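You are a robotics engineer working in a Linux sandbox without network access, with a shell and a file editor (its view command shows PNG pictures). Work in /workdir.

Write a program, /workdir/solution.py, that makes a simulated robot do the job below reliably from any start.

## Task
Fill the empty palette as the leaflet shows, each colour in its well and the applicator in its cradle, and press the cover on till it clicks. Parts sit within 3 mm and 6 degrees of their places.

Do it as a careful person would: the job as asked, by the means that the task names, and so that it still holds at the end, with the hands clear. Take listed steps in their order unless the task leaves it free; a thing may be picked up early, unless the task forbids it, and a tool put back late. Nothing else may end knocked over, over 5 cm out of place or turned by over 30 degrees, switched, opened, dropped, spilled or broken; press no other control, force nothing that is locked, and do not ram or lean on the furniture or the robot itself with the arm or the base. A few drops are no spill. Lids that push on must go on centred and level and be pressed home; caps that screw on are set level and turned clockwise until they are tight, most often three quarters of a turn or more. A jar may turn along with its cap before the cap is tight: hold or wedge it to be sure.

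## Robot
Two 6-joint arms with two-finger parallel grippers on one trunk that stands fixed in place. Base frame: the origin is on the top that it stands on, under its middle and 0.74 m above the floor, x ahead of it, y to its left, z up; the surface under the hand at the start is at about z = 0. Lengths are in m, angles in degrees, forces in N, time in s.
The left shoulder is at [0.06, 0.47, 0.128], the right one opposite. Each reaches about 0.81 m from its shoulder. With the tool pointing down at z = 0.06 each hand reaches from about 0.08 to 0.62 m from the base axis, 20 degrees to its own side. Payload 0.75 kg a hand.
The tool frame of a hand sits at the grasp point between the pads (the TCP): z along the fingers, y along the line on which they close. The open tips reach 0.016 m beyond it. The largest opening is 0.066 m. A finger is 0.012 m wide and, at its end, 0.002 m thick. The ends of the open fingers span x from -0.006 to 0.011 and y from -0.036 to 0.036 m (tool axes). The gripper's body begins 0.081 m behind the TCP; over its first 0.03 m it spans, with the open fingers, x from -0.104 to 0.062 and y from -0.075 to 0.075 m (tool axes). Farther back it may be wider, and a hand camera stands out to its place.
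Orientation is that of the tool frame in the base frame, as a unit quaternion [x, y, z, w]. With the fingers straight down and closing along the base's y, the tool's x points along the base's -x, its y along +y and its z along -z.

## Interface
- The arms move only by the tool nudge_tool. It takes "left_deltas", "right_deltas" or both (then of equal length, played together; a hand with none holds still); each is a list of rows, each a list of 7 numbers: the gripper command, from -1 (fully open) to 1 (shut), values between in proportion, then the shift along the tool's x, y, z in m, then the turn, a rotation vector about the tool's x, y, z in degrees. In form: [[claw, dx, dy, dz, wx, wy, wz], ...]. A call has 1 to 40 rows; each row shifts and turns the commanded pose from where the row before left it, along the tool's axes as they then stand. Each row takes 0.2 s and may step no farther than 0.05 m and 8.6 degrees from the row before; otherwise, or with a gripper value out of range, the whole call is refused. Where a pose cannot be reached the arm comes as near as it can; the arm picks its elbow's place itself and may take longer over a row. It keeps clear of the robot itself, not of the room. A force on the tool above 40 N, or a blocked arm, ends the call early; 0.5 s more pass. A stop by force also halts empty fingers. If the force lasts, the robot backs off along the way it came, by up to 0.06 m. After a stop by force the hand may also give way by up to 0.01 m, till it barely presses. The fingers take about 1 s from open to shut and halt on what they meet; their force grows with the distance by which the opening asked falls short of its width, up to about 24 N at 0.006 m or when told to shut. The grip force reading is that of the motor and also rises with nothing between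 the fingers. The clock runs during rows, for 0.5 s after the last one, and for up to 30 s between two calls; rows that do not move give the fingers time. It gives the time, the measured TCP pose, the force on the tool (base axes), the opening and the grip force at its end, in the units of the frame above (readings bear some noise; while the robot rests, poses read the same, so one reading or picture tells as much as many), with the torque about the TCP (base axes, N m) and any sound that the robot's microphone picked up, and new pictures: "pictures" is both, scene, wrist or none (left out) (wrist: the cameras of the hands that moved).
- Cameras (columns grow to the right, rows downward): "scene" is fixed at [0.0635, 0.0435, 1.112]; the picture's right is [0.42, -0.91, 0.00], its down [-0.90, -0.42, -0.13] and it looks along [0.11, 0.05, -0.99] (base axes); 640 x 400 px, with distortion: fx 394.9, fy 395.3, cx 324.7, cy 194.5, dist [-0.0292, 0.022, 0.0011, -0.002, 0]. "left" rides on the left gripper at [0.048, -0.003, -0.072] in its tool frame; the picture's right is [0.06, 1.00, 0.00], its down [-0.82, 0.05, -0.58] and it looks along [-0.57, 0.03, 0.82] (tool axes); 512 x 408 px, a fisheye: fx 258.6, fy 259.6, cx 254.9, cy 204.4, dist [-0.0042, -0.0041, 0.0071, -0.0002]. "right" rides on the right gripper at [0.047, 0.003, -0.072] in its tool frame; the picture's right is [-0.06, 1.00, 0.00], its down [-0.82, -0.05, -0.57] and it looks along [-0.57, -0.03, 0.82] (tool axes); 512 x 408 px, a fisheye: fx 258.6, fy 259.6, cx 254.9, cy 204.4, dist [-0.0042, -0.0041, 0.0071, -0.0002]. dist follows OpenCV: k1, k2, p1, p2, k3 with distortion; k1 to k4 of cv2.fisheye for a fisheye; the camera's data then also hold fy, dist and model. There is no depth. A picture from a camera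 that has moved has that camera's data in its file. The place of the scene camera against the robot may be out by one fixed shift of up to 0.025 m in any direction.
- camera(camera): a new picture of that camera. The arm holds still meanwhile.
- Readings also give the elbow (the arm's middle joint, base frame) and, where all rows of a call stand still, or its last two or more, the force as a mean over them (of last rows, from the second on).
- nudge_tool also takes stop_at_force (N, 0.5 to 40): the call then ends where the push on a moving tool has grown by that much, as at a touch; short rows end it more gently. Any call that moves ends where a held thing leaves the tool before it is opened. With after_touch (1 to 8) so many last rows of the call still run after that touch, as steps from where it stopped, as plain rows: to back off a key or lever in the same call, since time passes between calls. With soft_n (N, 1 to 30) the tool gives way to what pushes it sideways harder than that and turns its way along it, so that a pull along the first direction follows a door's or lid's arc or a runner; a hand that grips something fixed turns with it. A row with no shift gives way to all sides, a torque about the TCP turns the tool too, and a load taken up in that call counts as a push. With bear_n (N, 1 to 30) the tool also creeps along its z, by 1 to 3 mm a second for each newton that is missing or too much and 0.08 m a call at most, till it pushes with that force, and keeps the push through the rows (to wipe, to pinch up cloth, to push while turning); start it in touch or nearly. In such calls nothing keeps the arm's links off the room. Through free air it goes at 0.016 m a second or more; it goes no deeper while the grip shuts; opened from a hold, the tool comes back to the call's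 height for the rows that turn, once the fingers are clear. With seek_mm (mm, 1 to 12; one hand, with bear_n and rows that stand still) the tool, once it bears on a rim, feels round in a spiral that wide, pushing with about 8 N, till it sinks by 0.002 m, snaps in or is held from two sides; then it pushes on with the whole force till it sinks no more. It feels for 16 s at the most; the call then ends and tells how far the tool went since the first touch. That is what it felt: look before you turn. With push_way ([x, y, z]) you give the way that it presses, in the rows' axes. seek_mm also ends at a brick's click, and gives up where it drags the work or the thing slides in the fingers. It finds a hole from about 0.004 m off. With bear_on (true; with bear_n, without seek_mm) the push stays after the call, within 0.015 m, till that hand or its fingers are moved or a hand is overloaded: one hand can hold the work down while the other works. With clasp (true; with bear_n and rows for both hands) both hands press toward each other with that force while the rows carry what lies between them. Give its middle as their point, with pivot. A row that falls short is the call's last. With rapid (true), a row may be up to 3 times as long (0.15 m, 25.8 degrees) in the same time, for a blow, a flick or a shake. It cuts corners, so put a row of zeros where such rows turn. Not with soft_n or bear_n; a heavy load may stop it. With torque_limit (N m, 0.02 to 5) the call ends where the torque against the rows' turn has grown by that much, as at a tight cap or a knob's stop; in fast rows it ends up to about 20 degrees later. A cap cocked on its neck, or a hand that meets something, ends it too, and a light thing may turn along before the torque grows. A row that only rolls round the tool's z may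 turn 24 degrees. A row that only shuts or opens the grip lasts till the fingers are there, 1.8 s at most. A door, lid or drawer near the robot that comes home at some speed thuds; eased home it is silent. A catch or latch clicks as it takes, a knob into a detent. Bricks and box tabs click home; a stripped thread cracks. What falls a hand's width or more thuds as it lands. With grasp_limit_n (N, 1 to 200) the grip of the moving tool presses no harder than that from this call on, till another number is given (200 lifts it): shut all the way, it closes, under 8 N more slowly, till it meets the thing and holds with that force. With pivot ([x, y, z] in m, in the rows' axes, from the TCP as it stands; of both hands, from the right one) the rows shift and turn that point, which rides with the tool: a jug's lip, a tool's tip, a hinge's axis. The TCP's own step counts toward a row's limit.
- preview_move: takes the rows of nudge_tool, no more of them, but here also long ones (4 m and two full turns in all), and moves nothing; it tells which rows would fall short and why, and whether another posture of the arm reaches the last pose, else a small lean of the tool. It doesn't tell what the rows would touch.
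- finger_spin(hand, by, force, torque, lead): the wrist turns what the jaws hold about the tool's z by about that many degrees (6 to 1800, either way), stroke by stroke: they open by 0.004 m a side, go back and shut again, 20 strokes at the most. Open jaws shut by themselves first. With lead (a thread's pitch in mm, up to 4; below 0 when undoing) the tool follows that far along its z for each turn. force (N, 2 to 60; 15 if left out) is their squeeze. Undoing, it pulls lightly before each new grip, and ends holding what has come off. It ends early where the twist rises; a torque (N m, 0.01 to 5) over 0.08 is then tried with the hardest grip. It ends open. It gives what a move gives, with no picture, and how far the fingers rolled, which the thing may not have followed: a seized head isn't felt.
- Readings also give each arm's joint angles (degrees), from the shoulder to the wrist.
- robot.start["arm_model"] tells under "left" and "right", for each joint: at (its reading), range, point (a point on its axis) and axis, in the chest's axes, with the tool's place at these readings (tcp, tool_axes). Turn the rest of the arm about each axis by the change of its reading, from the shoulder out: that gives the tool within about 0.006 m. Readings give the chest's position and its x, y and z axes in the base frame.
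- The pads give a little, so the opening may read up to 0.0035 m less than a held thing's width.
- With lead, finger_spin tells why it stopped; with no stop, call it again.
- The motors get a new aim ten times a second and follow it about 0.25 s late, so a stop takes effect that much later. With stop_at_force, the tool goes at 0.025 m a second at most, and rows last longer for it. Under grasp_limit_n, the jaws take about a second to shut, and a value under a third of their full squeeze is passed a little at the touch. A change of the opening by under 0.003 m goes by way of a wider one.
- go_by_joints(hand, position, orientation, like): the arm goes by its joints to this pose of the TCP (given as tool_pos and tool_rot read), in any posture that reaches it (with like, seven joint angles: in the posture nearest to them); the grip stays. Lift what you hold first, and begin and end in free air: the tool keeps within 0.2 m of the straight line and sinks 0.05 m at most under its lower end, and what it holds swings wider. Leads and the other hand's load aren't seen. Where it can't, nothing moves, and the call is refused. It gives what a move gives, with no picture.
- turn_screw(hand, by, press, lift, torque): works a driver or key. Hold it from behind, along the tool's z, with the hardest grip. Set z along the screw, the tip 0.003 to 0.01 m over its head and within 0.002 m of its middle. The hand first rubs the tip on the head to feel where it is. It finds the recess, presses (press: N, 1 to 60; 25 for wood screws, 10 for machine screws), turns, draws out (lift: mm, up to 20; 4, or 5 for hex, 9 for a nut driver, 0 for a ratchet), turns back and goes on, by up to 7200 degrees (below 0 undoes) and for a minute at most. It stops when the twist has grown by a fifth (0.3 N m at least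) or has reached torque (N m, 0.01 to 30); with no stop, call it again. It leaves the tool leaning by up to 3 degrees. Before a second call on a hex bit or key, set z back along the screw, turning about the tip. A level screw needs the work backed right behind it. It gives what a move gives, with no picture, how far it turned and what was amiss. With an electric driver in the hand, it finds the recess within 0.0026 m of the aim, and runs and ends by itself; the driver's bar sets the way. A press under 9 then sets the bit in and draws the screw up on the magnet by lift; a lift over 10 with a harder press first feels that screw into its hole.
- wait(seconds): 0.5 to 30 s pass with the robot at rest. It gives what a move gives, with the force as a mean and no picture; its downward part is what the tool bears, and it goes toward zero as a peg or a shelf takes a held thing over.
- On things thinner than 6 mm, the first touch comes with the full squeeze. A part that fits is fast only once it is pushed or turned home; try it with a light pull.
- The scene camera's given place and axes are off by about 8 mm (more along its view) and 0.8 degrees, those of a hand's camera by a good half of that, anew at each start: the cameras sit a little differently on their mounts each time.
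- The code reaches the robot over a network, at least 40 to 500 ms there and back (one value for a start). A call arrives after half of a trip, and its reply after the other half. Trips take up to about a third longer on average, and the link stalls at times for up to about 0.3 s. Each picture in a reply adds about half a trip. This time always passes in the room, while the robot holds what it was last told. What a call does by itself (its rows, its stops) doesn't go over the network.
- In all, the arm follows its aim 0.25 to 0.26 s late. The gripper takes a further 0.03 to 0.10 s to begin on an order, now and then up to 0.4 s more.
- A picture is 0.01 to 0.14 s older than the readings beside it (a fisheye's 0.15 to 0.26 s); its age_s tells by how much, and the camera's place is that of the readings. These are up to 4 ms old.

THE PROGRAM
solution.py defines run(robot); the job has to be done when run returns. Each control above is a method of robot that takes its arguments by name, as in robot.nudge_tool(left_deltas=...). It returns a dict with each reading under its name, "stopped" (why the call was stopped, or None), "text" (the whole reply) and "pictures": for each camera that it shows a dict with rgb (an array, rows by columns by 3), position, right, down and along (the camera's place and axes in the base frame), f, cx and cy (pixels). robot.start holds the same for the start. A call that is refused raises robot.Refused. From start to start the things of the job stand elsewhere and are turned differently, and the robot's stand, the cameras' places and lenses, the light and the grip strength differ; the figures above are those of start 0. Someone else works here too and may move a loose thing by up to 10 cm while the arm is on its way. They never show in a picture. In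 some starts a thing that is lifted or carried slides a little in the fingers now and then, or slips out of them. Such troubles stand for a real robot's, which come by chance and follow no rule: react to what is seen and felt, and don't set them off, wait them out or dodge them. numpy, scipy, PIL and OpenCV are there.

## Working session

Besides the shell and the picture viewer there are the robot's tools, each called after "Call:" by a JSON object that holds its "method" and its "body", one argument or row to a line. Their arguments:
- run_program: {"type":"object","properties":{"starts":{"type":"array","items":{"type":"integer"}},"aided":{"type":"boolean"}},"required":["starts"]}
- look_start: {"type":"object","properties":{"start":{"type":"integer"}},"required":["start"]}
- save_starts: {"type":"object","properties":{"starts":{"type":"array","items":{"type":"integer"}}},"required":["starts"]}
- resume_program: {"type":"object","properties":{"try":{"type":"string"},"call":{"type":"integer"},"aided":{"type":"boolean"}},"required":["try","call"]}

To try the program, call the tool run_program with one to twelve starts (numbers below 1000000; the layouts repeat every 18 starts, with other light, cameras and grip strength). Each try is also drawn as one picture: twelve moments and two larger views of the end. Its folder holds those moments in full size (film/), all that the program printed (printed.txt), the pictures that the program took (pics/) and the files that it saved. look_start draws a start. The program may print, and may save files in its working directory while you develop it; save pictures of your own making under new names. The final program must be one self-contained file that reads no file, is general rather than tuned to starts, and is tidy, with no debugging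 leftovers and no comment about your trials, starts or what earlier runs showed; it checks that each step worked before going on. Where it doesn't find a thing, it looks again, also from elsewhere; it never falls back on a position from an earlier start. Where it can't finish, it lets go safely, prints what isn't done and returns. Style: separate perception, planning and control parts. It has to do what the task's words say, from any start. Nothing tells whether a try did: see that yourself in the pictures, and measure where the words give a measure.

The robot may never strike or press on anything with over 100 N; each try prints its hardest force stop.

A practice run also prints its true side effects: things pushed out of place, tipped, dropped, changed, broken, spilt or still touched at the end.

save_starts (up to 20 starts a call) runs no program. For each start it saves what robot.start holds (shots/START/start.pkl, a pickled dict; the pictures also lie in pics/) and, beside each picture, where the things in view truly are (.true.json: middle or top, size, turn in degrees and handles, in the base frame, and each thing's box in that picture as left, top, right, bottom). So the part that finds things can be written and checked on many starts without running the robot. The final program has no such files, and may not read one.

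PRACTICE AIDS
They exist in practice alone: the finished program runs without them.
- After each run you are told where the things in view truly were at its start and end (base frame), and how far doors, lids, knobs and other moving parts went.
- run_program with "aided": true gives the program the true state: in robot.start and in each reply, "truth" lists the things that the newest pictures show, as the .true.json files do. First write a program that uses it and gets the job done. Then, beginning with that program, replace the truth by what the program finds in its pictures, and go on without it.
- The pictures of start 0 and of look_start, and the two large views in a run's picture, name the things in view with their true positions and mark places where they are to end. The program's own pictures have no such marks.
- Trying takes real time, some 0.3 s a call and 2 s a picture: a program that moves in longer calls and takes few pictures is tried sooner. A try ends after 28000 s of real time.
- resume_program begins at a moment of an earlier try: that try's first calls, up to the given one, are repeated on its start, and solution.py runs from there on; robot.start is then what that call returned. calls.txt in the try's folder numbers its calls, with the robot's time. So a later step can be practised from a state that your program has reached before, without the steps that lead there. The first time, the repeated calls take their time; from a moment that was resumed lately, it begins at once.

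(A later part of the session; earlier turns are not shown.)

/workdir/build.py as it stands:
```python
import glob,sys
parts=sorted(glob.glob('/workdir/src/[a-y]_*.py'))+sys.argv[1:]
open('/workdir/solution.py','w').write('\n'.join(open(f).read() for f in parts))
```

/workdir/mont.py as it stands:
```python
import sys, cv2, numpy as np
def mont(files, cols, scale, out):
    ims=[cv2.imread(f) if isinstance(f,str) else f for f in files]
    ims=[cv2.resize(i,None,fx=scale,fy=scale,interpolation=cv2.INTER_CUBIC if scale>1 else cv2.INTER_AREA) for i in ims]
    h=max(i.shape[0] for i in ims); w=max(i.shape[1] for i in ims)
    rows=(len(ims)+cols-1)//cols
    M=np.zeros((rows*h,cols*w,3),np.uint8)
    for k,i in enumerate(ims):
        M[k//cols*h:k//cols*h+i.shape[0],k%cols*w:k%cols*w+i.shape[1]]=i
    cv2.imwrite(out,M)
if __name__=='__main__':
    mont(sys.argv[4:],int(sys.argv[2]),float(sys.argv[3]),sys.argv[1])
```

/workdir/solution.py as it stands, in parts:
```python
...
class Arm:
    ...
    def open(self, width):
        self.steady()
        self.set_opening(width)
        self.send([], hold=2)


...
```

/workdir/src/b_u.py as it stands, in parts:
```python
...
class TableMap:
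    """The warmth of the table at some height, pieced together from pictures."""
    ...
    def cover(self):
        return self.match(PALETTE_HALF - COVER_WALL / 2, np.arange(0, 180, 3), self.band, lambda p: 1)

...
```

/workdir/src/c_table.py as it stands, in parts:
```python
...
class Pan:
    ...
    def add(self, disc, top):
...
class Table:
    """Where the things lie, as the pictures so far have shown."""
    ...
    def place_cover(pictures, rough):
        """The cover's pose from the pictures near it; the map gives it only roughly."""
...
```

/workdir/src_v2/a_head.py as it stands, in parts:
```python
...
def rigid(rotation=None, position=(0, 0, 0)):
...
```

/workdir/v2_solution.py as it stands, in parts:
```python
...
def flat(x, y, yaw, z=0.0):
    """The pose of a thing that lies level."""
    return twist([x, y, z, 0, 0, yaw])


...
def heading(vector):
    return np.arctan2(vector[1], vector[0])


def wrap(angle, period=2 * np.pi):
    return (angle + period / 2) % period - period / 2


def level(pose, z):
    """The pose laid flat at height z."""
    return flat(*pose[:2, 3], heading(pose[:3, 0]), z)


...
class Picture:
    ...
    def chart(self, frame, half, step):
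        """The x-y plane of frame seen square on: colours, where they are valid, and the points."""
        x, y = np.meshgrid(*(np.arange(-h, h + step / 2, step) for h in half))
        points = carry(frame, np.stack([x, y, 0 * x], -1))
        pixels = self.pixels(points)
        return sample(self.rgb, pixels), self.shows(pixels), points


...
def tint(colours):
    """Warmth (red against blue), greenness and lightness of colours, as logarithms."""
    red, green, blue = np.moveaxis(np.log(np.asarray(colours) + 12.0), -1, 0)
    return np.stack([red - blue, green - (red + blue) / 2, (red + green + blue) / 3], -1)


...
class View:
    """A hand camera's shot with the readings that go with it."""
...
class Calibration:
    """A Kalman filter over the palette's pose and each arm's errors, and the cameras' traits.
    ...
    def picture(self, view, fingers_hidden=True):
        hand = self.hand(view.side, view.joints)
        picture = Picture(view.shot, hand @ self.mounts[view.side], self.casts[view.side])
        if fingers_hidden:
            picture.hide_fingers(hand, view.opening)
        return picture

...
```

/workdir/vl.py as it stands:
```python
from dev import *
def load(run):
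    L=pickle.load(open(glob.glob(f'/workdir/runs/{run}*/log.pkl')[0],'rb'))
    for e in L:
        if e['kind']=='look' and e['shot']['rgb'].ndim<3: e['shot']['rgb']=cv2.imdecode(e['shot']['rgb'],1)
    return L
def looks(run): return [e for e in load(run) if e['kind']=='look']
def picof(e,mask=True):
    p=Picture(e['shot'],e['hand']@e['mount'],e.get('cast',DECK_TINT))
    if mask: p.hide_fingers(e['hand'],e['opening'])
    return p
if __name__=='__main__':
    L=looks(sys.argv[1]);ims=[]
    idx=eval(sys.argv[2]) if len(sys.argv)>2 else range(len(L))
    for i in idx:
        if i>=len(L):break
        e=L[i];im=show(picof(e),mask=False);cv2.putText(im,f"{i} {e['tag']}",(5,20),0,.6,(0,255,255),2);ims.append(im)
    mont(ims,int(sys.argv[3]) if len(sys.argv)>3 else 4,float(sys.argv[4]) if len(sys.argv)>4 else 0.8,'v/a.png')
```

```bash
cd /workdir; cat dev.py | head -40; ls runs/*/log.pkl | sed 's/runs\///;s/\/log.pkl//' | tr '\n' ' '; cat > q1.py <<'EOF'
from vl import *
class K: pass
f=lambda q:None if q is None else ((q[:3,3]*1e3).round().astype(int).tolist(),round(np.degrees(wrap(heading(q[:3,0]),np.pi))))
seen=set()
for p in sorted(glob.glob('runs/*/log.pkl'))[::-1]:
    run=p.split('/')[1]; st=int(run.split('start')[1].split('_')[0])
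    if st in seen: continue
    try: L=looks(run+'/..'+'/'+run)
    except Exception as ex: print(run,'ERR',ex);continue
    idx=[i for i,e in enumerate(L) if i and L[i-1]['tag'].startswith('find_palette<survey') and not e['tag'].startswith('find_palette')]
    if not idx or idx[0]<16: print(run,'no survey');continue
    seen.add(st);i=idx[0];e=L[i]
    tr=[x for l in L[:i] for x in l['truth'] or [] if x['name']=='clear palette cover']
    k=K();k.palette=flat(*e['state'][:3]);t=Table(k);P=[picof(x) for x in L[i-16:i]];o=[]
    for z in (.006,.02):
        c=TableMap(P,z).cover();o+=[f(c),c is not None and f(t.place_cover(P,level(c,0.003)))]
    print(run,st%18,i,'true',tr and (tr[-1]['centre'],tr[-1]['yaw']),*o,flush=True)
EOF
timeout 560 python q1.py
```

```text
import os
os.environ['OMP_NUM_THREADS']='1';os.environ['OPENBLAS_NUM_THREADS']='1'
import glob,pickle,sys,time,json
import numpy as np
np.set_printoptions(precision=4, suppress=True, linewidth=200)
exec(compile(''.join(open(f).read() for f in sorted(glob.glob('/workdir/src/[a-y]_*.py'))),'sol','exec'))
from mont import mont
def camT(p): return rigid(np.array([p['right'],p['down'],p['along']],float).T,p['position'])
def toolT(r,h): return rigid(Rotation.from_quat(r[h+'_tool_rot']).as_matrix(),r[h+'_tool_pos'])
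def show(pic,pts=(),scale=1,col=(0,0,255),mask=True):
    im=pic.rgb[...,::-1].copy()
    if mask: im[pic.clear<.5]=im[pic.clear<.5]*.6+[50,0,0]
    im=cv2.resize(im.astype(np.uint8),None,fx=scale,fy=scale,interpolation=cv2.INTER_CUBIC)
    for q in np.reshape(pts,(-1,2)):
        if np.isfinite(q).all(): cv2.circle(im,tuple(np.round((q+.5)*scale-.5).astype(int).tolist()),1,col,-1)
    return cv2.rotate(im,cv2.ROTATE_180)
003_start0 004_start1 004_start12 005_start0 006_start0 007_start15 008_start8 009_start8 010_start100 010_start101 010_start102 011_start103 011_start104 011_start105 011_start106 011_start107 011_start108 011_start109 011_start110 011_start111 011_start112 011_start113 011_start114 012_start1 014_start1 015_start2 015_start4 016_start2 016_start4 016_start5 016_start6 016_start7 016_start8 018_start9 019_start0 019_start1 019_start10 019_start11 019_start3 020_start12 020_start13 020_start14 020_start15 020_start16 020_start17 021_start101 021_start102 021_start103 021_start104 022_start115 022_start116 022_start117 022_start118 024_start202 024_start207 024_start208 024_start209 025_start3 025_start8 026_start12 026_start16 026_start3 027_start12 027_start7 030_start0 030_start2 030_start6 030_start9 030_start9 9 16 true ([0.392, -0.301, 0.024], -92.0) None False ([380, -288, 0], -90) ([386, -291, 1], -90)
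030_start6 6 16 true ([0.351, -0.371, 0.024], -91.0) ([346, -374, 0], -90) ([344, -369, 1], -90) ([340, -362, 0], -90) ([344, -369, 1], -90)
030_start2 2 16 true ([0.377, -0.351, 0.024], -88.0) ([367, -356, 0], 87) ([369, -357, -3], 88) ([366, -346, 0], 87) ([369, -357, -3], 88)
030_start0 0 16 true ([0.364, -0.325, 0.024], -104.0) None False None False
027_start7 7 16 true ([0.366, -0.365, 0.024], -83.0) ([345, -374, 0], -84) ([345, -368, 4], -86) ([342, -364, 0], -84) ([345, -368, 4], -86)
027_start12 12 16 true ([0.362, -0.345, 0.024], -83.0) ([381, -358, 0], -81) ([379, -360, -1], -81) ([401, -368, 0], 6) ([401, -368, 3], 6)
026_start3 3 16 true ([0.333, -0.357, 0.024], -98.0) None False None False
026_start16 16 16 true ([0.358, -0.331, 0.024], -84.0) ([336, -324, 0], 6) ([336, -324, 3], 6) None False
025_start8 8 16 true ([0.377, -0.324, 0.024], -91.0) None False None False
024_start209 11 16 true ([0.364, -0.364, 0.024], -87.0) ([360, -337, 0], -87) ([362, -341, -7], -87) ([374, -343, 0], 3) ([374, -343, 3], 3)
024_start208 10 16 true ([0.37, -0.33, 0.024], -92.0) ([367, -332, 0], 87) ([364, -327, 4], 87) ([361, -324, 0], 87) ([364, -328, 3], 87)
024_start207 9 16 true ([0.392, -0.301, 0.024], -92.0) None False ([382, -288, 0], -90) ([387, -290, 2], -90)
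024_start202 4 16 true ([0.373, -0.272, 0.024], -90.0) None False ([368, -260, 0], -90) ([368, -264, 1], -90)
022_start118 10 16 true ([0.37, -0.33, 0.024], -92.0) ([367, -334, 0], 87) ([364, -326, 10], 87) ([363, -326, 0], 87) ([364, -326, 10], 87)
022_start117 9 16 true ([0.392, -0.301, 0.024], -92.0) ([393, -291, 0], 87) ([392, -293, 0], 90) ([389, -289, 0], 87) ([392, -293, 0], 90)
022_start116 8 16 true ([0.377, -0.324, 0.024], -91.0) None False None False
022_start115 7 16 true ([0.366, -0.365, 0.024], -83.0) ([347, -368, 0], -87) ([349, -368, 0], -87) ([343, -356, 0], -84) ([349, -368, 0], -87)
021_start104 14 16 true ([0.346, -0.368, 0.024], -96.0) None False None False
021_start103 13 16 true ([0.341, -0.366, 0.024], -93.0) None False ([346, -384, 0], -90) ([346, -379, 13], 88)
021_start102 12 16 true ([0.362, -0.346, 0.024], -83.0) None False ([380, -352, 0], -81) ([378, -352, 12], -81)
021_start101 11 16 true ([0.364, -0.364, 0.024], -87.0) ([383, -358, 0], 3) ([383, -358, 3], 3) None False
020_start17 17 16 true ([0.362, -0.371, 0.024], -91.0) ([362, -370, 0], -90) ([363, -371, -2], 89) ([358, -362, 0], -90) ([363, -371, -2], 89)
020_start15 15 16 true ([0.336, -0.295, 0.024], -95.0) None False None False
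020_start14 14 16 true ([0.346, -0.368, 0.024], -96.0) None False ([345, -352, 0], 84) ([349, -359, -5], 87)
020_start13 13 16 true ([0.341, -0.366, 0.024], -93.0) ([342, -377, 0], 87) ([341, -374, 4], 88) ([341, -371, 0], 87) ([341, -374, 3], 88)
019_start11 11 16 true ([0.364, -0.364, 0.024], -87.0) ([375, -357, 0], 3) ([375, -357, 3], 3) None False
019_start10 10 16 true ([0.37, -0.33, 0.024], -92.0) ([369, -332, 0], 87) ([370, -330, 0], 87) ([365, -324, 0], 87) ([370, -330, -1], 87)
019_start1 1 16 true ([0.385, -0.369, 0.024], -94.0) ([410, -380, 0], 87) ([406, -371, 12], 86) ([407, -370, 0], 87) ([406, -371, 12], 86)
016_start5 5 16 true ([0.317, -0.284, 0.024], -89.0) None False None False
016_start4 4 16 true ([0.373, -0.272, 0.024], -90.0) ([360, -272, 0], -90) ([359, -269, 11], 90) ([358, -268, 0], -90) ([359, -269, 11], 90)
011_start114 no survey
011_start113 no survey
011_start112 no survey
011_start111 no survey
011_start110 no survey
011_start109 no survey
011_start108 no survey
011_start107 no survey
011_start106 no survey
011_start105 no survey
010_start100 no survey
```

```bash
cd /workdir; cat src/c_model.py | sed -n 60,175p
```

```text
            error = gap(goal, pose)
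            if np.abs(error).max() < 1e-6:
                break
            step = np.linalg.solve(slope.T @ slope + 1e-5 * np.eye(6), slope.T @ error)
            joints += step / max(1.0, np.abs(step).max() / 0.5)
            joints[2] = np.clip(joints[2], *self.limits[2])
        return joints


@dataclass
class View:
    """A hand camera's shot with the readings that go with it."""
    side: str
    shot: dict
    joints: np.ndarray
    opening: float


class Calibration:
    """A Kalman filter over the palette's pose and each arm's errors, and the cameras' traits.

    An arm's errors are an offset at each joint, a pose between tool and fingers, and a shift of
    its foot.
    """

    def __init__(self, start):
        self.chains = {side: Chain(start, side) for side in SIDES}
        self.parts = {"left": slice(3, 18), "right": slice(18, 33)}
        arm = np.r_[np.radians([1.5, 1.2, 1.2, 3.0, 2.5, 2.5]), [0.0015] * 3, np.radians([0.5] * 3),
                    0.003, 0.003, 0.001]
        self.state = np.zeros(33)
        for part in self.parts.values():
            self.state[part.start + 6] = TIP_X
        self.covariance = np.diag(np.r_[1.0, 1.0, 1.0, arm, arm] ** 2)
        self.tuned = set()
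        self.casts = dict.fromkeys(SIDES, DECK_TINT)
        self.mounts, self.first_shots = {}, start["pictures"]
        for side in SIDES:
            shot = self.first_shots[side]
            camera = rigid(np.transpose([shot["right"], shot["down"], shot["along"]]), shot["position"])
            self.mounts[side] = inv(read_tool(start, side) @ flat(TIP_X, 0, 0)) @ camera

    @property
    def palette(self):
        return flat(*self.state[:3])

    def hand(self, side, joints, state=None):
        """The fingers' true pose at these joint readings."""
        errors = (self.state if state is None else state)[self.parts[side]]
        return shifted(self.chains[side].forward(joints + errors[:6]) @ twist(errors[6:12]), errors[12:])

    def joints(self, side, hand, near=None):
        """The joint readings at which the fingers truly have this pose."""
        chain, errors = self.chains[side], self.state[self.parts[side]]
        tool = shifted(hand, -errors[12:]) @ inv(twist(errors[6:12]))
        return chain.inverse(tool, chain.posture(tool) if near is None else near + errors[:6]) - errors[:6]

    def picture(self, view, fingers_hidden=True):
        hand = self.hand(view.side, view.joints)
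        picture = Picture(view.shot, hand @ self.mounts[view.side], self.casts[view.side])
        if fingers_hidden:
            picture.hide_fingers(hand, view.opening)
        return picture

    def field_of_view(self, side, opening):
        """A picture in the hand's own frame, to tell what would show past the fingers."""
        picture = Picture(self.first_shots[side], self.mounts[side])
        picture.hide_fingers(np.eye(4), opening)
        return picture

    def take_mount(self, views):
        """Locate a camera on its hand from views with the fingers open; tells whether that worked."""
        side = views[0].side
        mount = locate_camera_on_hand([view.shot for view in views], views[0].opening, self.mounts[side])
        if mount is not None:
            self.mounts[side] = mount
        return mount is not None

    def take_cast(self, views):
        """Learn a camera's colour cast from views of the palette's deck."""
        deck = np.vstack([deck_colours(self.picture(view), self.palette) for view in views])
        if len(deck):
            unclipped = deck.max(1) <= max(245, np.percentile(deck.max(1), 20))
            self.casts[views[0].side] = np.median(tint(deck[unclipped]), 0)[:2]

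    def observe(self, view, palette, information):
        """Take in the palette's pose as a view shows it.

        Gives the pose at which that hand, staying close to where it is, will meet the palette.
        """
        in_hand = inv(self.hand(view.side, view.joints)) @ palette

        def misfit(state):
            return untwist(inv(flat(*state[:3])) @ self.hand(view.side, view.joints, state) @ in_hand)

        noise = 4 * inv(information) + np.diag(np.square([0.0006] * 3 + [0.002] * 3))
        error, slope = jacobian(misfit, self.state)
        drift = np.zeros(len(self.state))
        drift[self.parts[view.side]][:6] = np.radians(0.04)
        for slid in (0.0003, 0.003, 0.1):
            drift[:3] = slid, slid, 5 * slid
            covariance = self.covariance + np.diag(drift ** 2)
            if error @ np.linalg.solve(slope @ covariance @ slope.T + noise, error) < 22:
                break
        if slid == 0.1 or not self.tuned:
            self.state[:3] = *palette[:2, 3], heading(palette[:3, 0])
        state = self.state
        for _ in range(3):
            error, slope = jacobian(misfit, state)
            gain = covariance @ slope.T @ inv(slope @ covariance @ slope.T + noise)
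            state = self.state - gain @ (error + slope @ (self.state - state))
        self.state, self.covariance = state, covariance - gain @ slope @ covariance
        self.tuned.add(view.side)
        local = np.diag(np.square([0.002] * 3 + [0.008] * 3))
        return self.palette @ twist(local @ np.linalg.solve(local + 4 * inv(information), misfit(state)))
```

```bash
cd /workdir; cat > q1.py <<'EOF'
from vl import *
f=lambda q:None if q is None else ((q[:3,3]*1e3).round().astype(int).tolist(),round(np.degrees(wrap(heading(q[:3,0]),np.pi))))
seen=set()
for p in sorted(glob.glob('runs/*/log.pkl'))[::-1]:
    run=p.split('/')[1]; st=int(run.split('start')[1].split('_')[0])
    if st in seen or run<'012': continue
    A=load(run+'/..'+'/'+run);L=[e for e in A if e['kind']=='look']
    idx=[i for i,e in enumerate(L) if i and L[i-1]['tag'].startswith('find_palette<survey') and not e['tag'].startswith('find_palette')]
    if not idx or idx[0]<16: print(run,'no survey');continue
    seen.add(st);i=idx[0];e=L[i]
    tr=[x for l in L[:i] for x in l['truth'] or [] if x['name']=='clear palette cover']
    cal=Calibration(A[0]['start']);cal.state=e['state']
    for x in L: cal.mounts[x['side']]=x['mount'];cal.casts[x['side']]=x['cast']
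    t=Table(cal);P=[cal.picture(View(x['side'],x['shot'],x['q'],x['opening'])) for x in L[:i]];o=[]
    for z in (.006,.02):
        c=TableMap(P,z).cover();o+=[f(c),c is not None and f(t.place_cover(P,level(c,0.003)))]
    print(run,st%18,i,'true',tr and (tr[-1]['centre'][:2],tr[-1]['yaw']),*o,flush=True)
EOF
timeout 560 python q1.py
```

```text
030_start9 9 16 true ([0.392, -0.301], -92.0) ([392, -306, 0], -90) ([391, -303, 2], 88) ([388, -299, 0], 87) ([391, -303, 3], 88)
030_start6 6 16 true ([0.351, -0.371], -91.0) ([352, -378, 0], -90) ([352, -377, 3], 89) ([348, -370, 0], -90) ([352, -377, 3], 89)
030_start2 2 16 true ([0.377, -0.351], -88.0) ([380, -352, 0], -87) ([378, -350, 4], -88) ([376, -347, 0], -87) ([378, -350, 4], -88)
030_start0 0 16 true ([0.364, -0.325], -104.0) ([364, -329, 0], 75) ([361, -327, 3], 76) ([359, -323, 0], 78) ([361, -326, 2], 76)
027_start7 7 16 true ([0.366, -0.365], -83.0) ([371, -371, 0], -84) ([370, -367, 3], -83) ([366, -361, 0], -84) ([370, -367, 3], -83)
027_start12 12 16 true ([0.362, -0.345], -83.0) ([363, -349, 0], -81) ([362, -344, 3], -83) ([357, -339, 0], -81) ([362, -344, 3], -83)
026_start3 3 16 true ([0.333, -0.357], -98.0) ([334, -359, 0], 81) ([334, -357, 4], 82) ([333, -351, 0], 81) ([334, -357, 4], 82)
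026_start16 16 16 true ([0.358, -0.331], -84.0) ([359, -338, 0], -84) ([358, -336, 4], -85) ([355, -332, 0], -84) ([358, -336, 3], -85)
025_start8 8 16 true ([0.377, -0.324], -91.0) ([375, -326, 0], 87) ([373, -325, 4], 88) ([371, -322, 0], 87) ([373, -325, 4], 88)
024_start209 11 16 true ([0.364, -0.364], -87.0) ([355, -370, 0], -87) ([355, -368, 3], -87) ([353, -364, 0], -87) ([355, -368, 3], -87)
024_start208 10 16 true ([0.37, -0.33], -92.0) ([369, -334, 0], 87) ([368, -331, 4], 88) ([365, -328, 0], 87) ([368, -331, 4], 88)
024_start207 9 16 true ([0.392, -0.301], -92.0) ([394, -306, 0], -90) ([391, -302, 2], 88) ([388, -299, 0], 87) ([391, -302, 3], 88)
024_start202 4 16 true ([0.373, -0.272], -90.0) ([378, -276, 0], -90) ([373, -273, 5], 90) ([370, -270, 0], -90) ([373, -273, 5], 90)
022_start118 10 16 true ([0.37, -0.33], -92.0) ([369, -334, 0], 87) ([367, -332, 4], 88) ([365, -328, 0], 87) ([367, -332, 4], 88)
022_start117 9 16 true ([0.392, -0.301], -92.0) ([394, -306, 0], -90) ([391, -303, 4], 88) ([388, -299, 0], 87) ([391, -303, 4], 88)
022_start116 8 16 true ([0.377, -0.324], -91.0) ([376, -330, 0], -90) ([373, -326, 4], 88) ([371, -322, 0], 87) ([373, -326, 4], 88)
022_start115 7 16 true ([0.366, -0.365], -83.0) ([371, -367, 0], -84) ([369, -366, 3], -83) ([366, -359, 0], -84) ([369, -366, 3], -83)
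021_start104 14 16 true ([0.346, -0.368], -96.0) ([343, -372, 0], 84) ([343, -370, 3], 84) ([340, -364, 0], 84) ([343, -370, 3], 84)
021_start103 13 16 true ([0.341, -0.366], -93.0) ([345, -367, 0], 87) ([345, -364, 2], 87) ([341, -361, 0], 87) ([345, -364, 2], 87)
021_start102 12 16 true ([0.362, -0.346], -83.0) ([363, -349, 0], -81) ([361, -346, 4], -83) ([358, -341, 0], -81) ([361, -346, 4], -83)
021_start101 11 16 true ([0.364, -0.364], -87.0) ([357, -370, 0], -87) ([355, -367, 3], -87) ([353, -364, 0], -87) ([355, -367, 3], -87)
020_start17 17 16 true ([0.362, -0.371], -91.0) ([366, -374, 0], -90) ([363, -372, 3], 89) ([360, -366, 0], -90) ([363, -372, 2], 89)
020_start15 15 16 true ([0.336, -0.295], -95.0) ([338, -296, 0], 87) ([338, -292, 9], 86) ([335, -290, 0], 87) ([338, -292, 9], 86)
020_start14 14 16 true ([0.346, -0.368], -96.0) ([345, -373, 0], 84) ([344, -370, 4], 84) ([342, -364, 0], 84) ([344, -370, 4], 84)
020_start13 13 16 true ([0.341, -0.366], -93.0) ([345, -367, 0], 87) ([344, -364, 4], 87) ([341, -361, 0], 87) ([344, -364, 3], 87)
019_start11 11 16 true ([0.364, -0.364], -87.0) ([357, -370, 0], -87) ([355, -365, 8], -87) ([351, -362, 0], -87) ([355, -366, 8], -87)
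019_start10 10 16 true ([0.37, -0.33], -92.0) ([369, -334, 0], 87) ([368, -332, 3], 88) ([365, -328, 0], 87) ([368, -332, 3], 88)
019_start1 1 16 true ([0.385, -0.369], -94.0) ([385, -373, 0], 87) ([382, -369, 4], 86) ([379, -365, 0], 87) ([382, -370, 4], 86)
016_start5 5 16 true ([0.317, -0.284], -89.0) ([318, -288, 0], -90) ([318, -286, 5], -89) ([316, -282, 0], -90) ([318, -286, 5], -89)
016_start4 4 16 true ([0.373, -0.272], -90.0) ([376, -274, 0], -90) ([374, -273, 6], 90) ([370, -270, 0], -90) ([374, -273, 6], 90)
```

```bash
cd /workdir; cat x_log.py x_slog.py x_cov.py > /tmp/x_all.py; python build.py /tmp/x_all.py; python -c "import ast;ast.parse(open('solution.py').read())"; wc -l solution.py
```

```text
2614 solution.py
```

Call:
{"method": "run_program", "body": {
  "starts": [1,5,12,15],
  "aided": true
}}

```text
start 1: the program ran to its end; ended at 984 s after 385 calls; force stops 0; side effects: none; picture: runs/031_start1/film.png
truly, at the start (base frame, m): empty palette middle [0.345, -0.068, 0.009], turned -90.0 degrees; cream eyeshadow pan middle [0.162, 0.004, 0.007], turned -140.0 degrees; yellow eyeshadow pan middle [0.376, 0.108, 0.011], turned 46.0 degrees; orange eyeshadow pan middle [0.241, 0.399, 0.007], turned -114.0 degrees; red eyeshadow pan middle [0.355, 0.386, 0.007], turned -5.0 degrees; pink eyeshadow pan middle [0.256, 0.248, 0.011], turned -180.0 degrees; purple eyeshadow pan middle [0.251, 0.119, 0.011], turned 145.0 degrees; blue eyeshadow pan middle [0.058, 0.177, 0.007], turned 65.0 degrees; teal eyeshadow pan middle [0.312, 0.291, 0.011], turned 176.0 degrees; green eyeshadow pan middle [0.157, 0.361, 0.007], turned -143.0 degrees; brown eyeshadow pan middle [0.167, 0.163, 0.007], turned 180.0 degrees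; grey eyeshadow pan middle [0.441, 0.173, 0.011], turned 47.0 degrees; black eyeshadow pan middle [0.516, 0.365, 0.007], turned 52.0 degrees; double-ended applicator middle [0.111, -0.231, 0.005], turned 61.0 degrees; clear palette cover middle [0.385, -0.369, 0.024], turned -94.0 degrees; palette cover tray middle [0.357, -0.368, 0.005], turned -94.0 degrees
truly, at the end (base frame, m): empty palette middle [0.346, -0.068, 0.009], turned -90.0 degrees; cream eyeshadow pan middle [0.399, 0.0, 0.014], turned -92.0 degrees; yellow eyeshadow pan middle [0.399, -0.046, 0.014], turned 150.0 degrees; orange eyeshadow pan middle [0.4, -0.092, 0.014], turned 6.0 degrees; red eyeshadow pan middle [0.399, -0.137, 0.014], turned -64.0 degrees; pink eyeshadow pan middle [0.358, 0.001, 0.014], turned 122.0 degrees; purple eyeshadow pan middle [0.357, -0.045, 0.014], turned 145.0 degrees; blue eyeshadow pan middle [0.357, -0.092, 0.014], turned 5.0 degrees; teal eyeshadow pan middle [0.357, -0.137, 0.014], turned 173.0 degrees; green eyeshadow pan middle [0.316, 0.001, 0.014], turned -69.0 degrees; brown eyeshadow pan middle [0.316, -0.045, 0.014], turned 76.0 degrees; grey eyeshadow pan middle [0.315, -0.091, 0.014], turned -13.0 degrees; black eyeshadow pan middle [0.315, -0.137, 0.014], turned -8.0 degrees; double-ended applicator middle [0.282, -0.066, 0.017], turned 90.0 degrees; clear palette cover middle [0.346, -0.068, 0.025], turned -90.0 degrees; palette cover tray middle [0.357, -0.368, 0.005], turned -94.0 degrees
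                                                                                                                                                                                                                                                                                                                                                                                                                                                                                                                                                                                                                                                                                                                                                                                                                                                                                                                                                                                                                                                                                                                                                                                                                                                                                                                                                                                                                                                                                                                                                                                                                                                                                                                                                                                                                
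SETBACKS
  99s #18 the cream pan is not where it was
  106s #19 the cream pan is not where it was
  DROPPED the applicator row 9 of 18 [([0.238, -0.094, 0.005], 45)]
  679s #96 the applicator is not in the fingers
  688s #98 the applicator is not where it was
  DROPPED the applicator row 0 of 11 [([0.238, -0.094, 0.005], 45)]
  705s #101 the applicator is not in the fingers
  715s #103 the applicator is not where it was
  DROPPED the cover row 9 of 18 [([0.375, -0.122, 0.029], 4)]
  771s #112 the cover is not in the fingers
  838s #129 the cover is not found
  DROPPED the cover row 6 of 15 [([0.346, -0.068, 0.026], 0)]
  870s #132 the cover is not in the fingers
  933s #148 the cover is not found
END t 983.8 cpu 99.242264048 looks 152 sends 382

start 5: the program ran to its end; ended at 1493 s after 417 calls; force stops 0; side effects: none; picture: runs/031_start5/film.png
truly, at the start (base frame, m): empty palette middle [0.221, -0.034, 0.009], turned 175.0 degrees; cream eyeshadow pan middle [0.143, 0.21, 0.007], turned 45.0 degrees; yellow eyeshadow pan middle [0.219, 0.343, 0.011], turned 65.0 degrees; orange eyeshadow pan middle [0.075, 0.208, 0.007], turned 93.0 degrees; red eyeshadow pan middle [0.254, 0.285, 0.011], turned 50.0 degrees; pink eyeshadow pan middle [0.523, 0.306, 0.007], turned -4.0 degrees; purple eyeshadow pan middle [0.116, 0.148, 0.007], turned -166.0 degrees; blue eyeshadow pan middle [0.366, -0.013, 0.007], turned -175.0 degrees; teal eyeshadow pan middle [0.212, 0.199, 0.011], turned -69.0 degrees; green eyeshadow pan middle [0.237, 0.411, 0.007], turned -171.0 degrees; brown eyeshadow pan middle [0.319, 0.172, 0.011], turned 80.0 degrees; grey eyeshadow pan middle [0.425, 0.011, 0.007], turned -134.0 degrees; black eyeshadow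 pan middle [0.304, 0.089, 0.007], turned -108.0 degrees; double-ended applicator middle [0.067, -0.206, 0.005], turned -66.0 degrees; clear palette cover middle [0.317, -0.284, 0.024], turned -89.0 degrees; white eyeshadow pan middle [0.267, 0.214, 0.011], turned 90.0 degrees
truly, at the end (base frame, m): empty palette middle [0.221, -0.034, 0.009], turned 175.0 degrees; cream eyeshadow pan middle [0.286, -0.092, 0.014], turned 146.0 degrees; yellow eyeshadow pan middle [0.239, -0.089, 0.014], turned 61.0 degrees; orange eyeshadow pan middle [0.194, -0.085, 0.014], turned -166.0 degrees; red eyeshadow pan middle [0.148, -0.081, 0.014], turned 121.0 degrees; pink eyeshadow pan middle [0.289, -0.051, 0.014], turned -9.0 degrees; purple eyeshadow pan middle [0.243, -0.047, 0.014], turned -80.0 degrees; blue eyeshadow pan middle [0.197, -0.044, 0.014], turned 137.0 degrees; teal eyeshadow pan middle [0.152, -0.04, 0.014], turned -105.0 degrees; green eyeshadow pan middle [0.293, -0.009, 0.014], turned -130.0 degrees; brown eyeshadow pan middle [0.246, -0.005, 0.014], turned 151.0 degrees; grey eyeshadow pan middle [0.2, -0.001, 0.014], turned -64.0 degrees; black eyeshadow pan middle [0.155, 0.002, 0.014], turned -159.0 degrees; double-ended applicator middle [0.158, -0.066, 0.025], turned -158.0 degrees; clear palette cover middle [0.317, -0.284, 0.024], turned -89.0 degrees; gold eyeshadow pan middle [0.326, 0.333, 0.011], turned 90.0 degrees
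                                                                                                                                                                                                                                                                                                                                                                                                                                                                                                                                                                                                                                                                                                                                                                                                                                                                                                                                                                                                                                                                                                                                                                                                                                                                                                                                                                                                                                                                                                                                                                                                                                                                                                                                                                                                                                                            
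SETBACKS
  DROPPED the applicator row 16 of 40 [([0.114, -0.169, 0.005], 0)]
  594s #85 the applicator is not in the fingers
  686s #105 the applicator is not where it was
  DROPPED the applicator row 6 of 17 [([0.158, -0.066, 0.025], 0)]
  721s #108 the applicator is not in the fingers
  810s #128 the applicator is not where it was
  895s #144 the applicator is not found
  979s #160 the applicator is not found
  1061s #176 the applicator is not found
  1144s #192 the applicator is not found
  1228s #208 the applicator is not found
  1313s #224 the applicator is not found
  1392s #240 the applicator is not found
  1475s #256 the applicator is not found
END t 1493.3 cpu 243.43335152 looks 256 sends 414

start 12: the program ran to its end; ended at 1240 s after 417 calls; force stops 0; side effects: none; picture: runs/031_start12/film.png
truly, at the start (base frame, m): empty palette middle [0.384, -0.049, 0.009], turned 178.0 degrees; cream eyeshadow pan middle [0.481, 0.329, 0.007], turned 176.0 degrees; yellow eyeshadow pan middle [0.587, 0.204, 0.007], turned 179.0 degrees; orange eyeshadow pan middle [0.322, 0.278, 0.011], turned -53.0 degrees; red eyeshadow pan middle [0.245, 0.166, 0.011], turned 67.0 degrees; pink eyeshadow pan middle [0.227, 0.042, 0.007], turned -27.0 degrees; purple eyeshadow pan middle [0.411, 0.154, 0.011], turned -63.0 degrees; blue eyeshadow pan middle [0.399, 0.365, 0.007], turned 35.0 degrees; teal eyeshadow pan middle [0.263, 0.221, 0.011], turned 27.0 degrees; green eyeshadow pan middle [0.264, 0.356, 0.007], turned -68.0 degrees; brown eyeshadow pan middle [0.172, 0.143, 0.007], turned 137.0 degrees; grey eyeshadow pan middle [0.079, 0.22, 0.007], turned 60.0 degrees; black eyeshadow pan middle [0.066, 0.143, 0.007], turned -55.0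 degrees; double-ended applicator middle [0.195, -0.109, 0.005], turned 48.0 degrees; clear palette cover middle [0.362, -0.345, 0.024], turned -83.0 degrees; white eyeshadow pan middle [0.317, 0.164, 0.011], turned 90.0 degrees
truly, at the end (base frame, m): empty palette middle [0.385, -0.049, 0.009], turned 178.0 degrees; cream eyeshadow pan middle [0.453, -0.103, 0.014], turned -35.0 degrees; yellow eyeshadow pan middle [0.407, -0.102, 0.014], turned 87.0 degrees; orange eyeshadow pan middle [0.361, -0.101, 0.014], turned 50.0 degrees; red eyeshadow pan middle [0.315, -0.1, 0.014], turned -85.0 degrees; pink eyeshadow pan middle [0.455, -0.062, 0.014], turned -63.0 degrees; purple eyeshadow pan middle [0.408, -0.06, 0.014], turned -170.0 degrees; blue eyeshadow pan middle [0.362, -0.06, 0.014], turned 154.0 degrees; teal eyeshadow pan middle [0.316, -0.058, 0.014], turned 131.0 degrees; green eyeshadow pan middle [0.454, -0.02, 0.014], turned 110.0 degrees; brown eyeshadow pan middle [0.409, -0.019, 0.014], turned 0.0 degrees; grey eyeshadow pan middle [0.363, -0.017, 0.014], turned -153.0 degrees; black eyeshadow pan middle [0.317, -0.016, 0.014], turned -55.0 degrees; double-ended applicator middle [0.387, 0.016, 0.017], turned 178.0 degrees; clear palette cover middle [0.385, -0.049, 0.025], turned -2.0 degrees; palette cover tray middle [0.334, -0.349, 0.005], turned -83.0 degrees
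                                                                                                                                                                                                                                                                                                                                                                                                                                                                                                                                                                                                                                                                                                                                                                                                                                                                                                                                                                                                                                                                                                                                                                                                                                                                                                                                                                                                                                                                                                                                                                                                                                                                                                                     
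SETBACKS
  315s #40 the red pan is not where it was
  325s #41 the red pan is not where it was
  674s #80 the palette is not where it was
  694s #83 the palette is not where it was
  DROPPED the applicator row 13 of 28 [([0.251, -0.038, 0.005], 45)]
  886s #105 the applicator is not in the fingers
  911s #106 the applicator is not where it was
  DROPPED the applicator row 0 of 24 [([0.253, -0.036, 0.005], 45)]
  934s #109 the applicator is not in the fingers
  946s #110 the applicator is not where it was
  DROPPED the cover row 10 of 31 [([0.319, -0.262, 0.03], 0)]
  1017s #120 the cover is not in the fingers
  1084s #136 the cover is not found
  DROPPED the cover row 1 of 15 [([0.319, -0.264, 0.03], 0)]
  1118s #139 the cover is not in the fingers
  1185s #155 the cover is not found
END t 1239.9 cpu 109.298065399 looks 159 sends 405

start 15: the program ran to its end; ended at 665 s after 275 calls; force stops 0; side effects: none; picture: runs/031_start15/film.png
truly, at the start (base frame, m): empty palette middle [0.345, -0.018, 0.009], turned -90.0 degrees; cream eyeshadow pan middle [0.145, 0.327, 0.007], turned 179.0 degrees; yellow eyeshadow pan middle [0.588, 0.291, 0.007], turned 170.0 degrees; orange eyeshadow pan middle [0.15, 0.094, 0.007], turned 64.0 degrees; red eyeshadow pan middle [0.463, 0.071, 0.007], turned 155.0 degrees; pink eyeshadow pan middle [0.569, 0.233, 0.007], turned 108.0 degrees; purple eyeshadow pan middle [0.101, 0.207, 0.007], turned -175.0 degrees; blue eyeshadow pan middle [0.524, 0.351, 0.007], turned 110.0 degrees; teal eyeshadow pan middle [0.245, 0.22, 0.011], turned 124.0 degrees; green eyeshadow pan middle [0.437, 0.444, 0.007], turned -37.0 degrees; brown eyeshadow pan middle [0.091, 0.337, 0.007], turned 121.0 degrees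; grey eyeshadow pan middle [0.424, 0.167, 0.011], turned -116.0 degrees; black eyeshadow pan middle [0.162, 0.154, 0.007], turned 61.0 degrees; double-ended applicator middle [0.219, -0.005, 0.005], turned 104.0 degrees; clear palette cover middle [0.336, -0.295, 0.024], turned -95.0 degrees; palette cover tray middle [0.309, -0.293, 0.005], turned -95.0 degrees
truly, at the end (base frame, m): empty palette middle [0.343, -0.015, 0.009], turned -91.0 degrees; cream eyeshadow pan middle [0.398, 0.053, 0.014], turned -60.0 degrees; yellow eyeshadow pan middle [0.396, 0.007, 0.014], turned 156.0 degrees; orange eyeshadow pan middle [0.396, -0.039, 0.014], turned -132.0 degrees; red eyeshadow pan middle [0.396, -0.085, 0.014], turned 93.0 degrees; pink eyeshadow pan middle [0.355, 0.053, 0.014], turned 48.0 degrees; purple eyeshadow pan middle [0.354, 0.008, 0.014], turned 95.0 degrees; blue eyeshadow pan middle [0.354, -0.038, 0.014], turned 5.0 degrees; teal eyeshadow pan middle [0.354, -0.084, 0.014], turned -146.0 degrees; green eyeshadow pan middle [0.313, 0.055, 0.014], turned -38.0 degrees; brown eyeshadow pan middle [0.313, 0.008, 0.014], turned 57.0 degrees; grey eyeshadow pan middle [0.312, -0.038, 0.014], turned 152.0 degrees; black eyeshadow pan middle [0.312, -0.084, 0.014], turned -152.0 degrees; double-ended applicator middle [0.28, -0.016, 0.017], turned 89.0 degrees; clear palette cover middle [0.343, -0.015, 0.025], turned -91.0 degrees; gold eyeshadow pan middle [0.376, 0.333, 0.011], turned 90.0 degrees
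                                                                                                                                                                                                                                                                                                                                                                                                                                                                                                                                                                                                                                                                                                                                                                                                                                                                                                                                                                                                                                                                                                                                                                                                                                                                                                                                                                                                                                                                                                                                                                                                                                                                                                                                                                                                                                                                                                                                                                                                                                                                                                             
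SETBACKS
  DROPPED the applicator row 3 of 12 [([0.279, -0.014, 0.017], 0)]
  581s #83 the applicator is not in the fingers
  DROPPED the applicator row 1 of 10 [([0.28, -0.014, 0.017], 45)]
  600s #86 the applicator is not in the fingers
  DROPPED the cover row 0 of 9 [([0.344, -0.015, 0.026], 0)]
  656s #95 the right arm was stopped: stopped in row 3 (right hand): the held thing left the tool; the commanded pose is 
END t 664.5 cpu 46.812398177 looks 95 sends 269
```

```bash
cd /workdir; grep -n -A30 "row 6 of 17" runs/031_start5/printed.txt | cut -c1-220; python vl.py 031_start5 "[108,109,110,111,112,113,125,126,127,128,141,143]" 4 0.9
```

```text
126:DROPPED the applicator row 6 of 17 [([0.158, -0.066, 0.025], 0)]
127-Setback: the applicator is not in the fingers
128-
129-[725s #108] the applicator at [225.   24.2  15.5] right t-10 d-4.0 turn0 spin180 c11.4 
130-    pal [-1.5 -0.8  2.3 -0.3 -0.8  0.1] post [-1.9 -0.4  0.1]
131-    pal [ 1.3 -0.5  3.1 -0.6 -0.3 -0. ] post [ 0.7  0.5 -0. ]
132-    pal [-0.2  1.3 -2.6  0.4 -0.8 -0.4] post [-0.5  0.7 -0.3]
133-    pal [ 0.4  1.5 -0.2  0.   0.   0.4] post [0.4 0.8 0.2]
134-    pal [ 1.7 -1.   0.8 -0.3  0.2 -0.2] post [ 1.4 -0.7 -0.2]
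135-    pal [ 1.9 -1.6 -1.5  0.7  0.   0.3] post [ 1.9 -1.8  0.2]
136-    pal [-1.6  0.2 -0.2 -0.1 -0.4 -0.6] post [-1.3  0.  -0.4]
137-survey 810.5 pal [221.8 -39.9 174.6] pans 2 [] trays 2 [True, True, False]
138-Setback: the applicator is not where it was
139-    pal [-1.8  0.8  1.3  0.2 -0.8 -0. ] post [-2.   0.9  0. ]
140-    pal [ 1.4 -0.7  1.3 -0.4  0.5 -0.7] post [ 1.4 -0.3 -0.8]
141-    pal [-0.3  0.6 -2.8  0.8 -0.5  0.3] post [-0.6 -0.2  0.4]
142-    pal [-0.5  2.6 -2.1 -0.1 -0.1  0.2] post [-0.1  1.2  0.1]
143-    pal [-1.2  1.4  1.9  0.3  0.4  0.2] post [-0.5  0.2  0.2]
144-    pal [ 0.4 -1.3 -1.3 -0.7  0.6 -0.1] post [ 0.6 -0.8  0. ]
145-    pal [ 1.2 -0.9 -0.5  0.6  0.1  0.4] post [ 1.  -0.6  0.2]
146-survey 894.9 pal [220.3 -38.7 174.7] pans 2 [] trays 2 [True, True, False]
147-Setback: the applicator is not found
148-    pal [ 0.7  0.4  3.1 -0.3 -0.6  0.1] post [0.2 0.9 0.1]
149-    pal [-0.7  1.4 -0.1  0.5  0.3 -0.8] post [-0.4  0.6 -0.4]
150-    pal [ 1.9  3.6 -2.8 -0.5  0.9  0.4] post [ 2.   3.2 -0. ]
151-    pal [ 0.8 -0.4  1.7  0.  -0.6  0. ] post [ 0.2 -1.1 -0.2]
152-    pal [-0.8 -3.4 -1.7 -0.5  0.1  0.6] post [-0.7 -2.9  0.6]
153-survey 979.1 pal [220.8 -37.7 174.8] pans 3 [] trays 2 [True, True, False]
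154-Setback: the applicator is not found
155-    pal [ 1.2 -1.4  2.5 -0.5  0.4 -0.6] post [ 1.  -0.7 -0.7]
156-    pal [-0.4  1.8 -1.9  0.2 -0.6  0.1] post [-0.6  1.3  0.2]
--
214:  DROPPED the applicator row 6 of 17 [([0.158, -0.066, 0.025], 0)]
215-  721s #108 the applicator is not in the fingers
216-  810s #128 the applicator is not where it was
217-  895s #144 the applicator is not found
218-  979s #160 the applicator is not found
219-  1061s #176 the applicator is not found
220-  1144s #192 the applicator is not found
221-  1228s #208 the applicator is not found
222-  1313s #224 the applicator is not found
223-  1392s #240 the applicator is not found
224-  1475s #256 the applicator is not found
225-END t 1493.3 cpu 243.43335152 looks 256 sends 414
```

View /workdir/v/a.png

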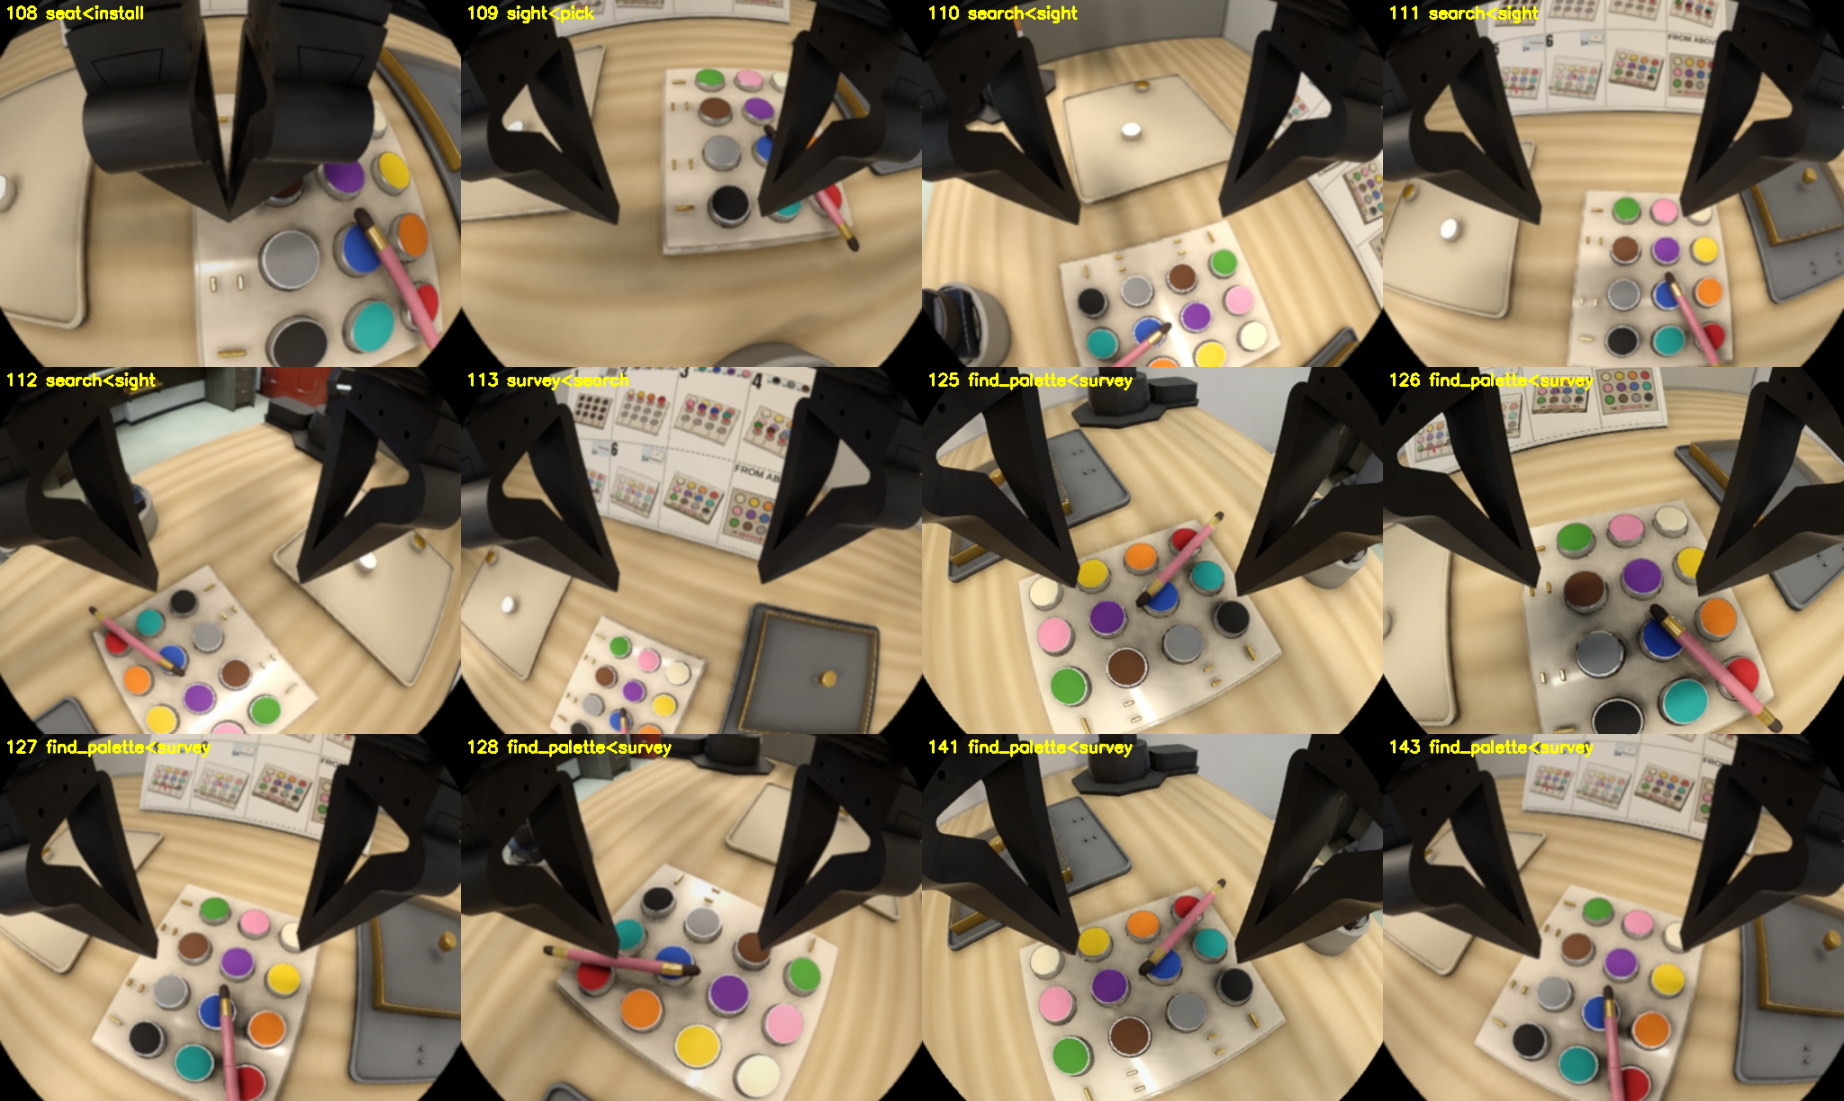

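```bash
cd /workdir; sed -n 110,223p src/a_head.py | grep -n -E "HANDLE|APPLICATOR|SEATED_TOP|DECK_Z|CRADLE|POWDER|PAN_RADIUS|def "; grep -n "find_handles\|slide_of_handle" -r src; cat > q1.py <<'EOF'
from vl import *
L=looks('031_start5');ims=[]
for i in (109,112,125,126,128,141):
    p=picof(L[i]);image,valid,points=p.chart(rigid(None,[.158,-.066,.025]),(.1,.1),.0006)
    pink=cv2.GaussianBlur(p.cast[1]-tint(image)[...,1],(0,0),.7)
    ims+=[image[...,::-1].astype(np.uint8),cv2.cvtColor((np.clip(pink/.6,0,1)*255*valid).astype(np.uint8),cv2.COLOR_GRAY2BGR)];ims[-1][(pink>.11)&valid,2]=255
mont(ims,4,1.2,'v/a.png')
EOF
python q1.py
```

```text
1:def at_height(eye, point, z):
6:def triangulate(first_eye, first, eye, point):
13:def rectangle(half, spacing=0.003):
20:def beyond(pose, half, points):
26:def distances(points, others):
31:def jacobian(function, x, step=1e-6):
36:def robust_fit(residuals, spread, scales):
56:PAN_RADIUS, PAN_HEIGHT, POWDER_RADIUS = 0.015, 0.013, 0.0137
77:DECK_Z, FLOOR_Z = 0.011, 0.007
79:SEATED_TOP = FLOOR_Z + PAN_HEIGHT
85:CRADLE, CRADLE_AXIS_Z = np.array([0.0, -0.0645, 0.0]), 0.0165
87:APPLICATOR_RADIUS, HANDLE_LENGTH, APPLICATOR_LENGTH = 0.0045, 0.078, 0.130
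src/c_tparts.py:211:        slide = slide_of_handle(picture, pose)
src/c_tparts.py:216:                for pose in find_handles(picture, np.zeros(3), 0.08)]
src/b_t.py:6:def find_handles(picture, around, reach):
src/b_t.py:28:            poses.append(pose @ flat(slide_of_handle(picture, pose) or 0.0, 0, 0))
src/b_t.py:32:def slide_of_handle(picture, pose):
src/c_table.py:164:        poses = find_handles(picture, [*around[:2], self.floor(around) + APPLICATOR_RADIUS], reach)
```

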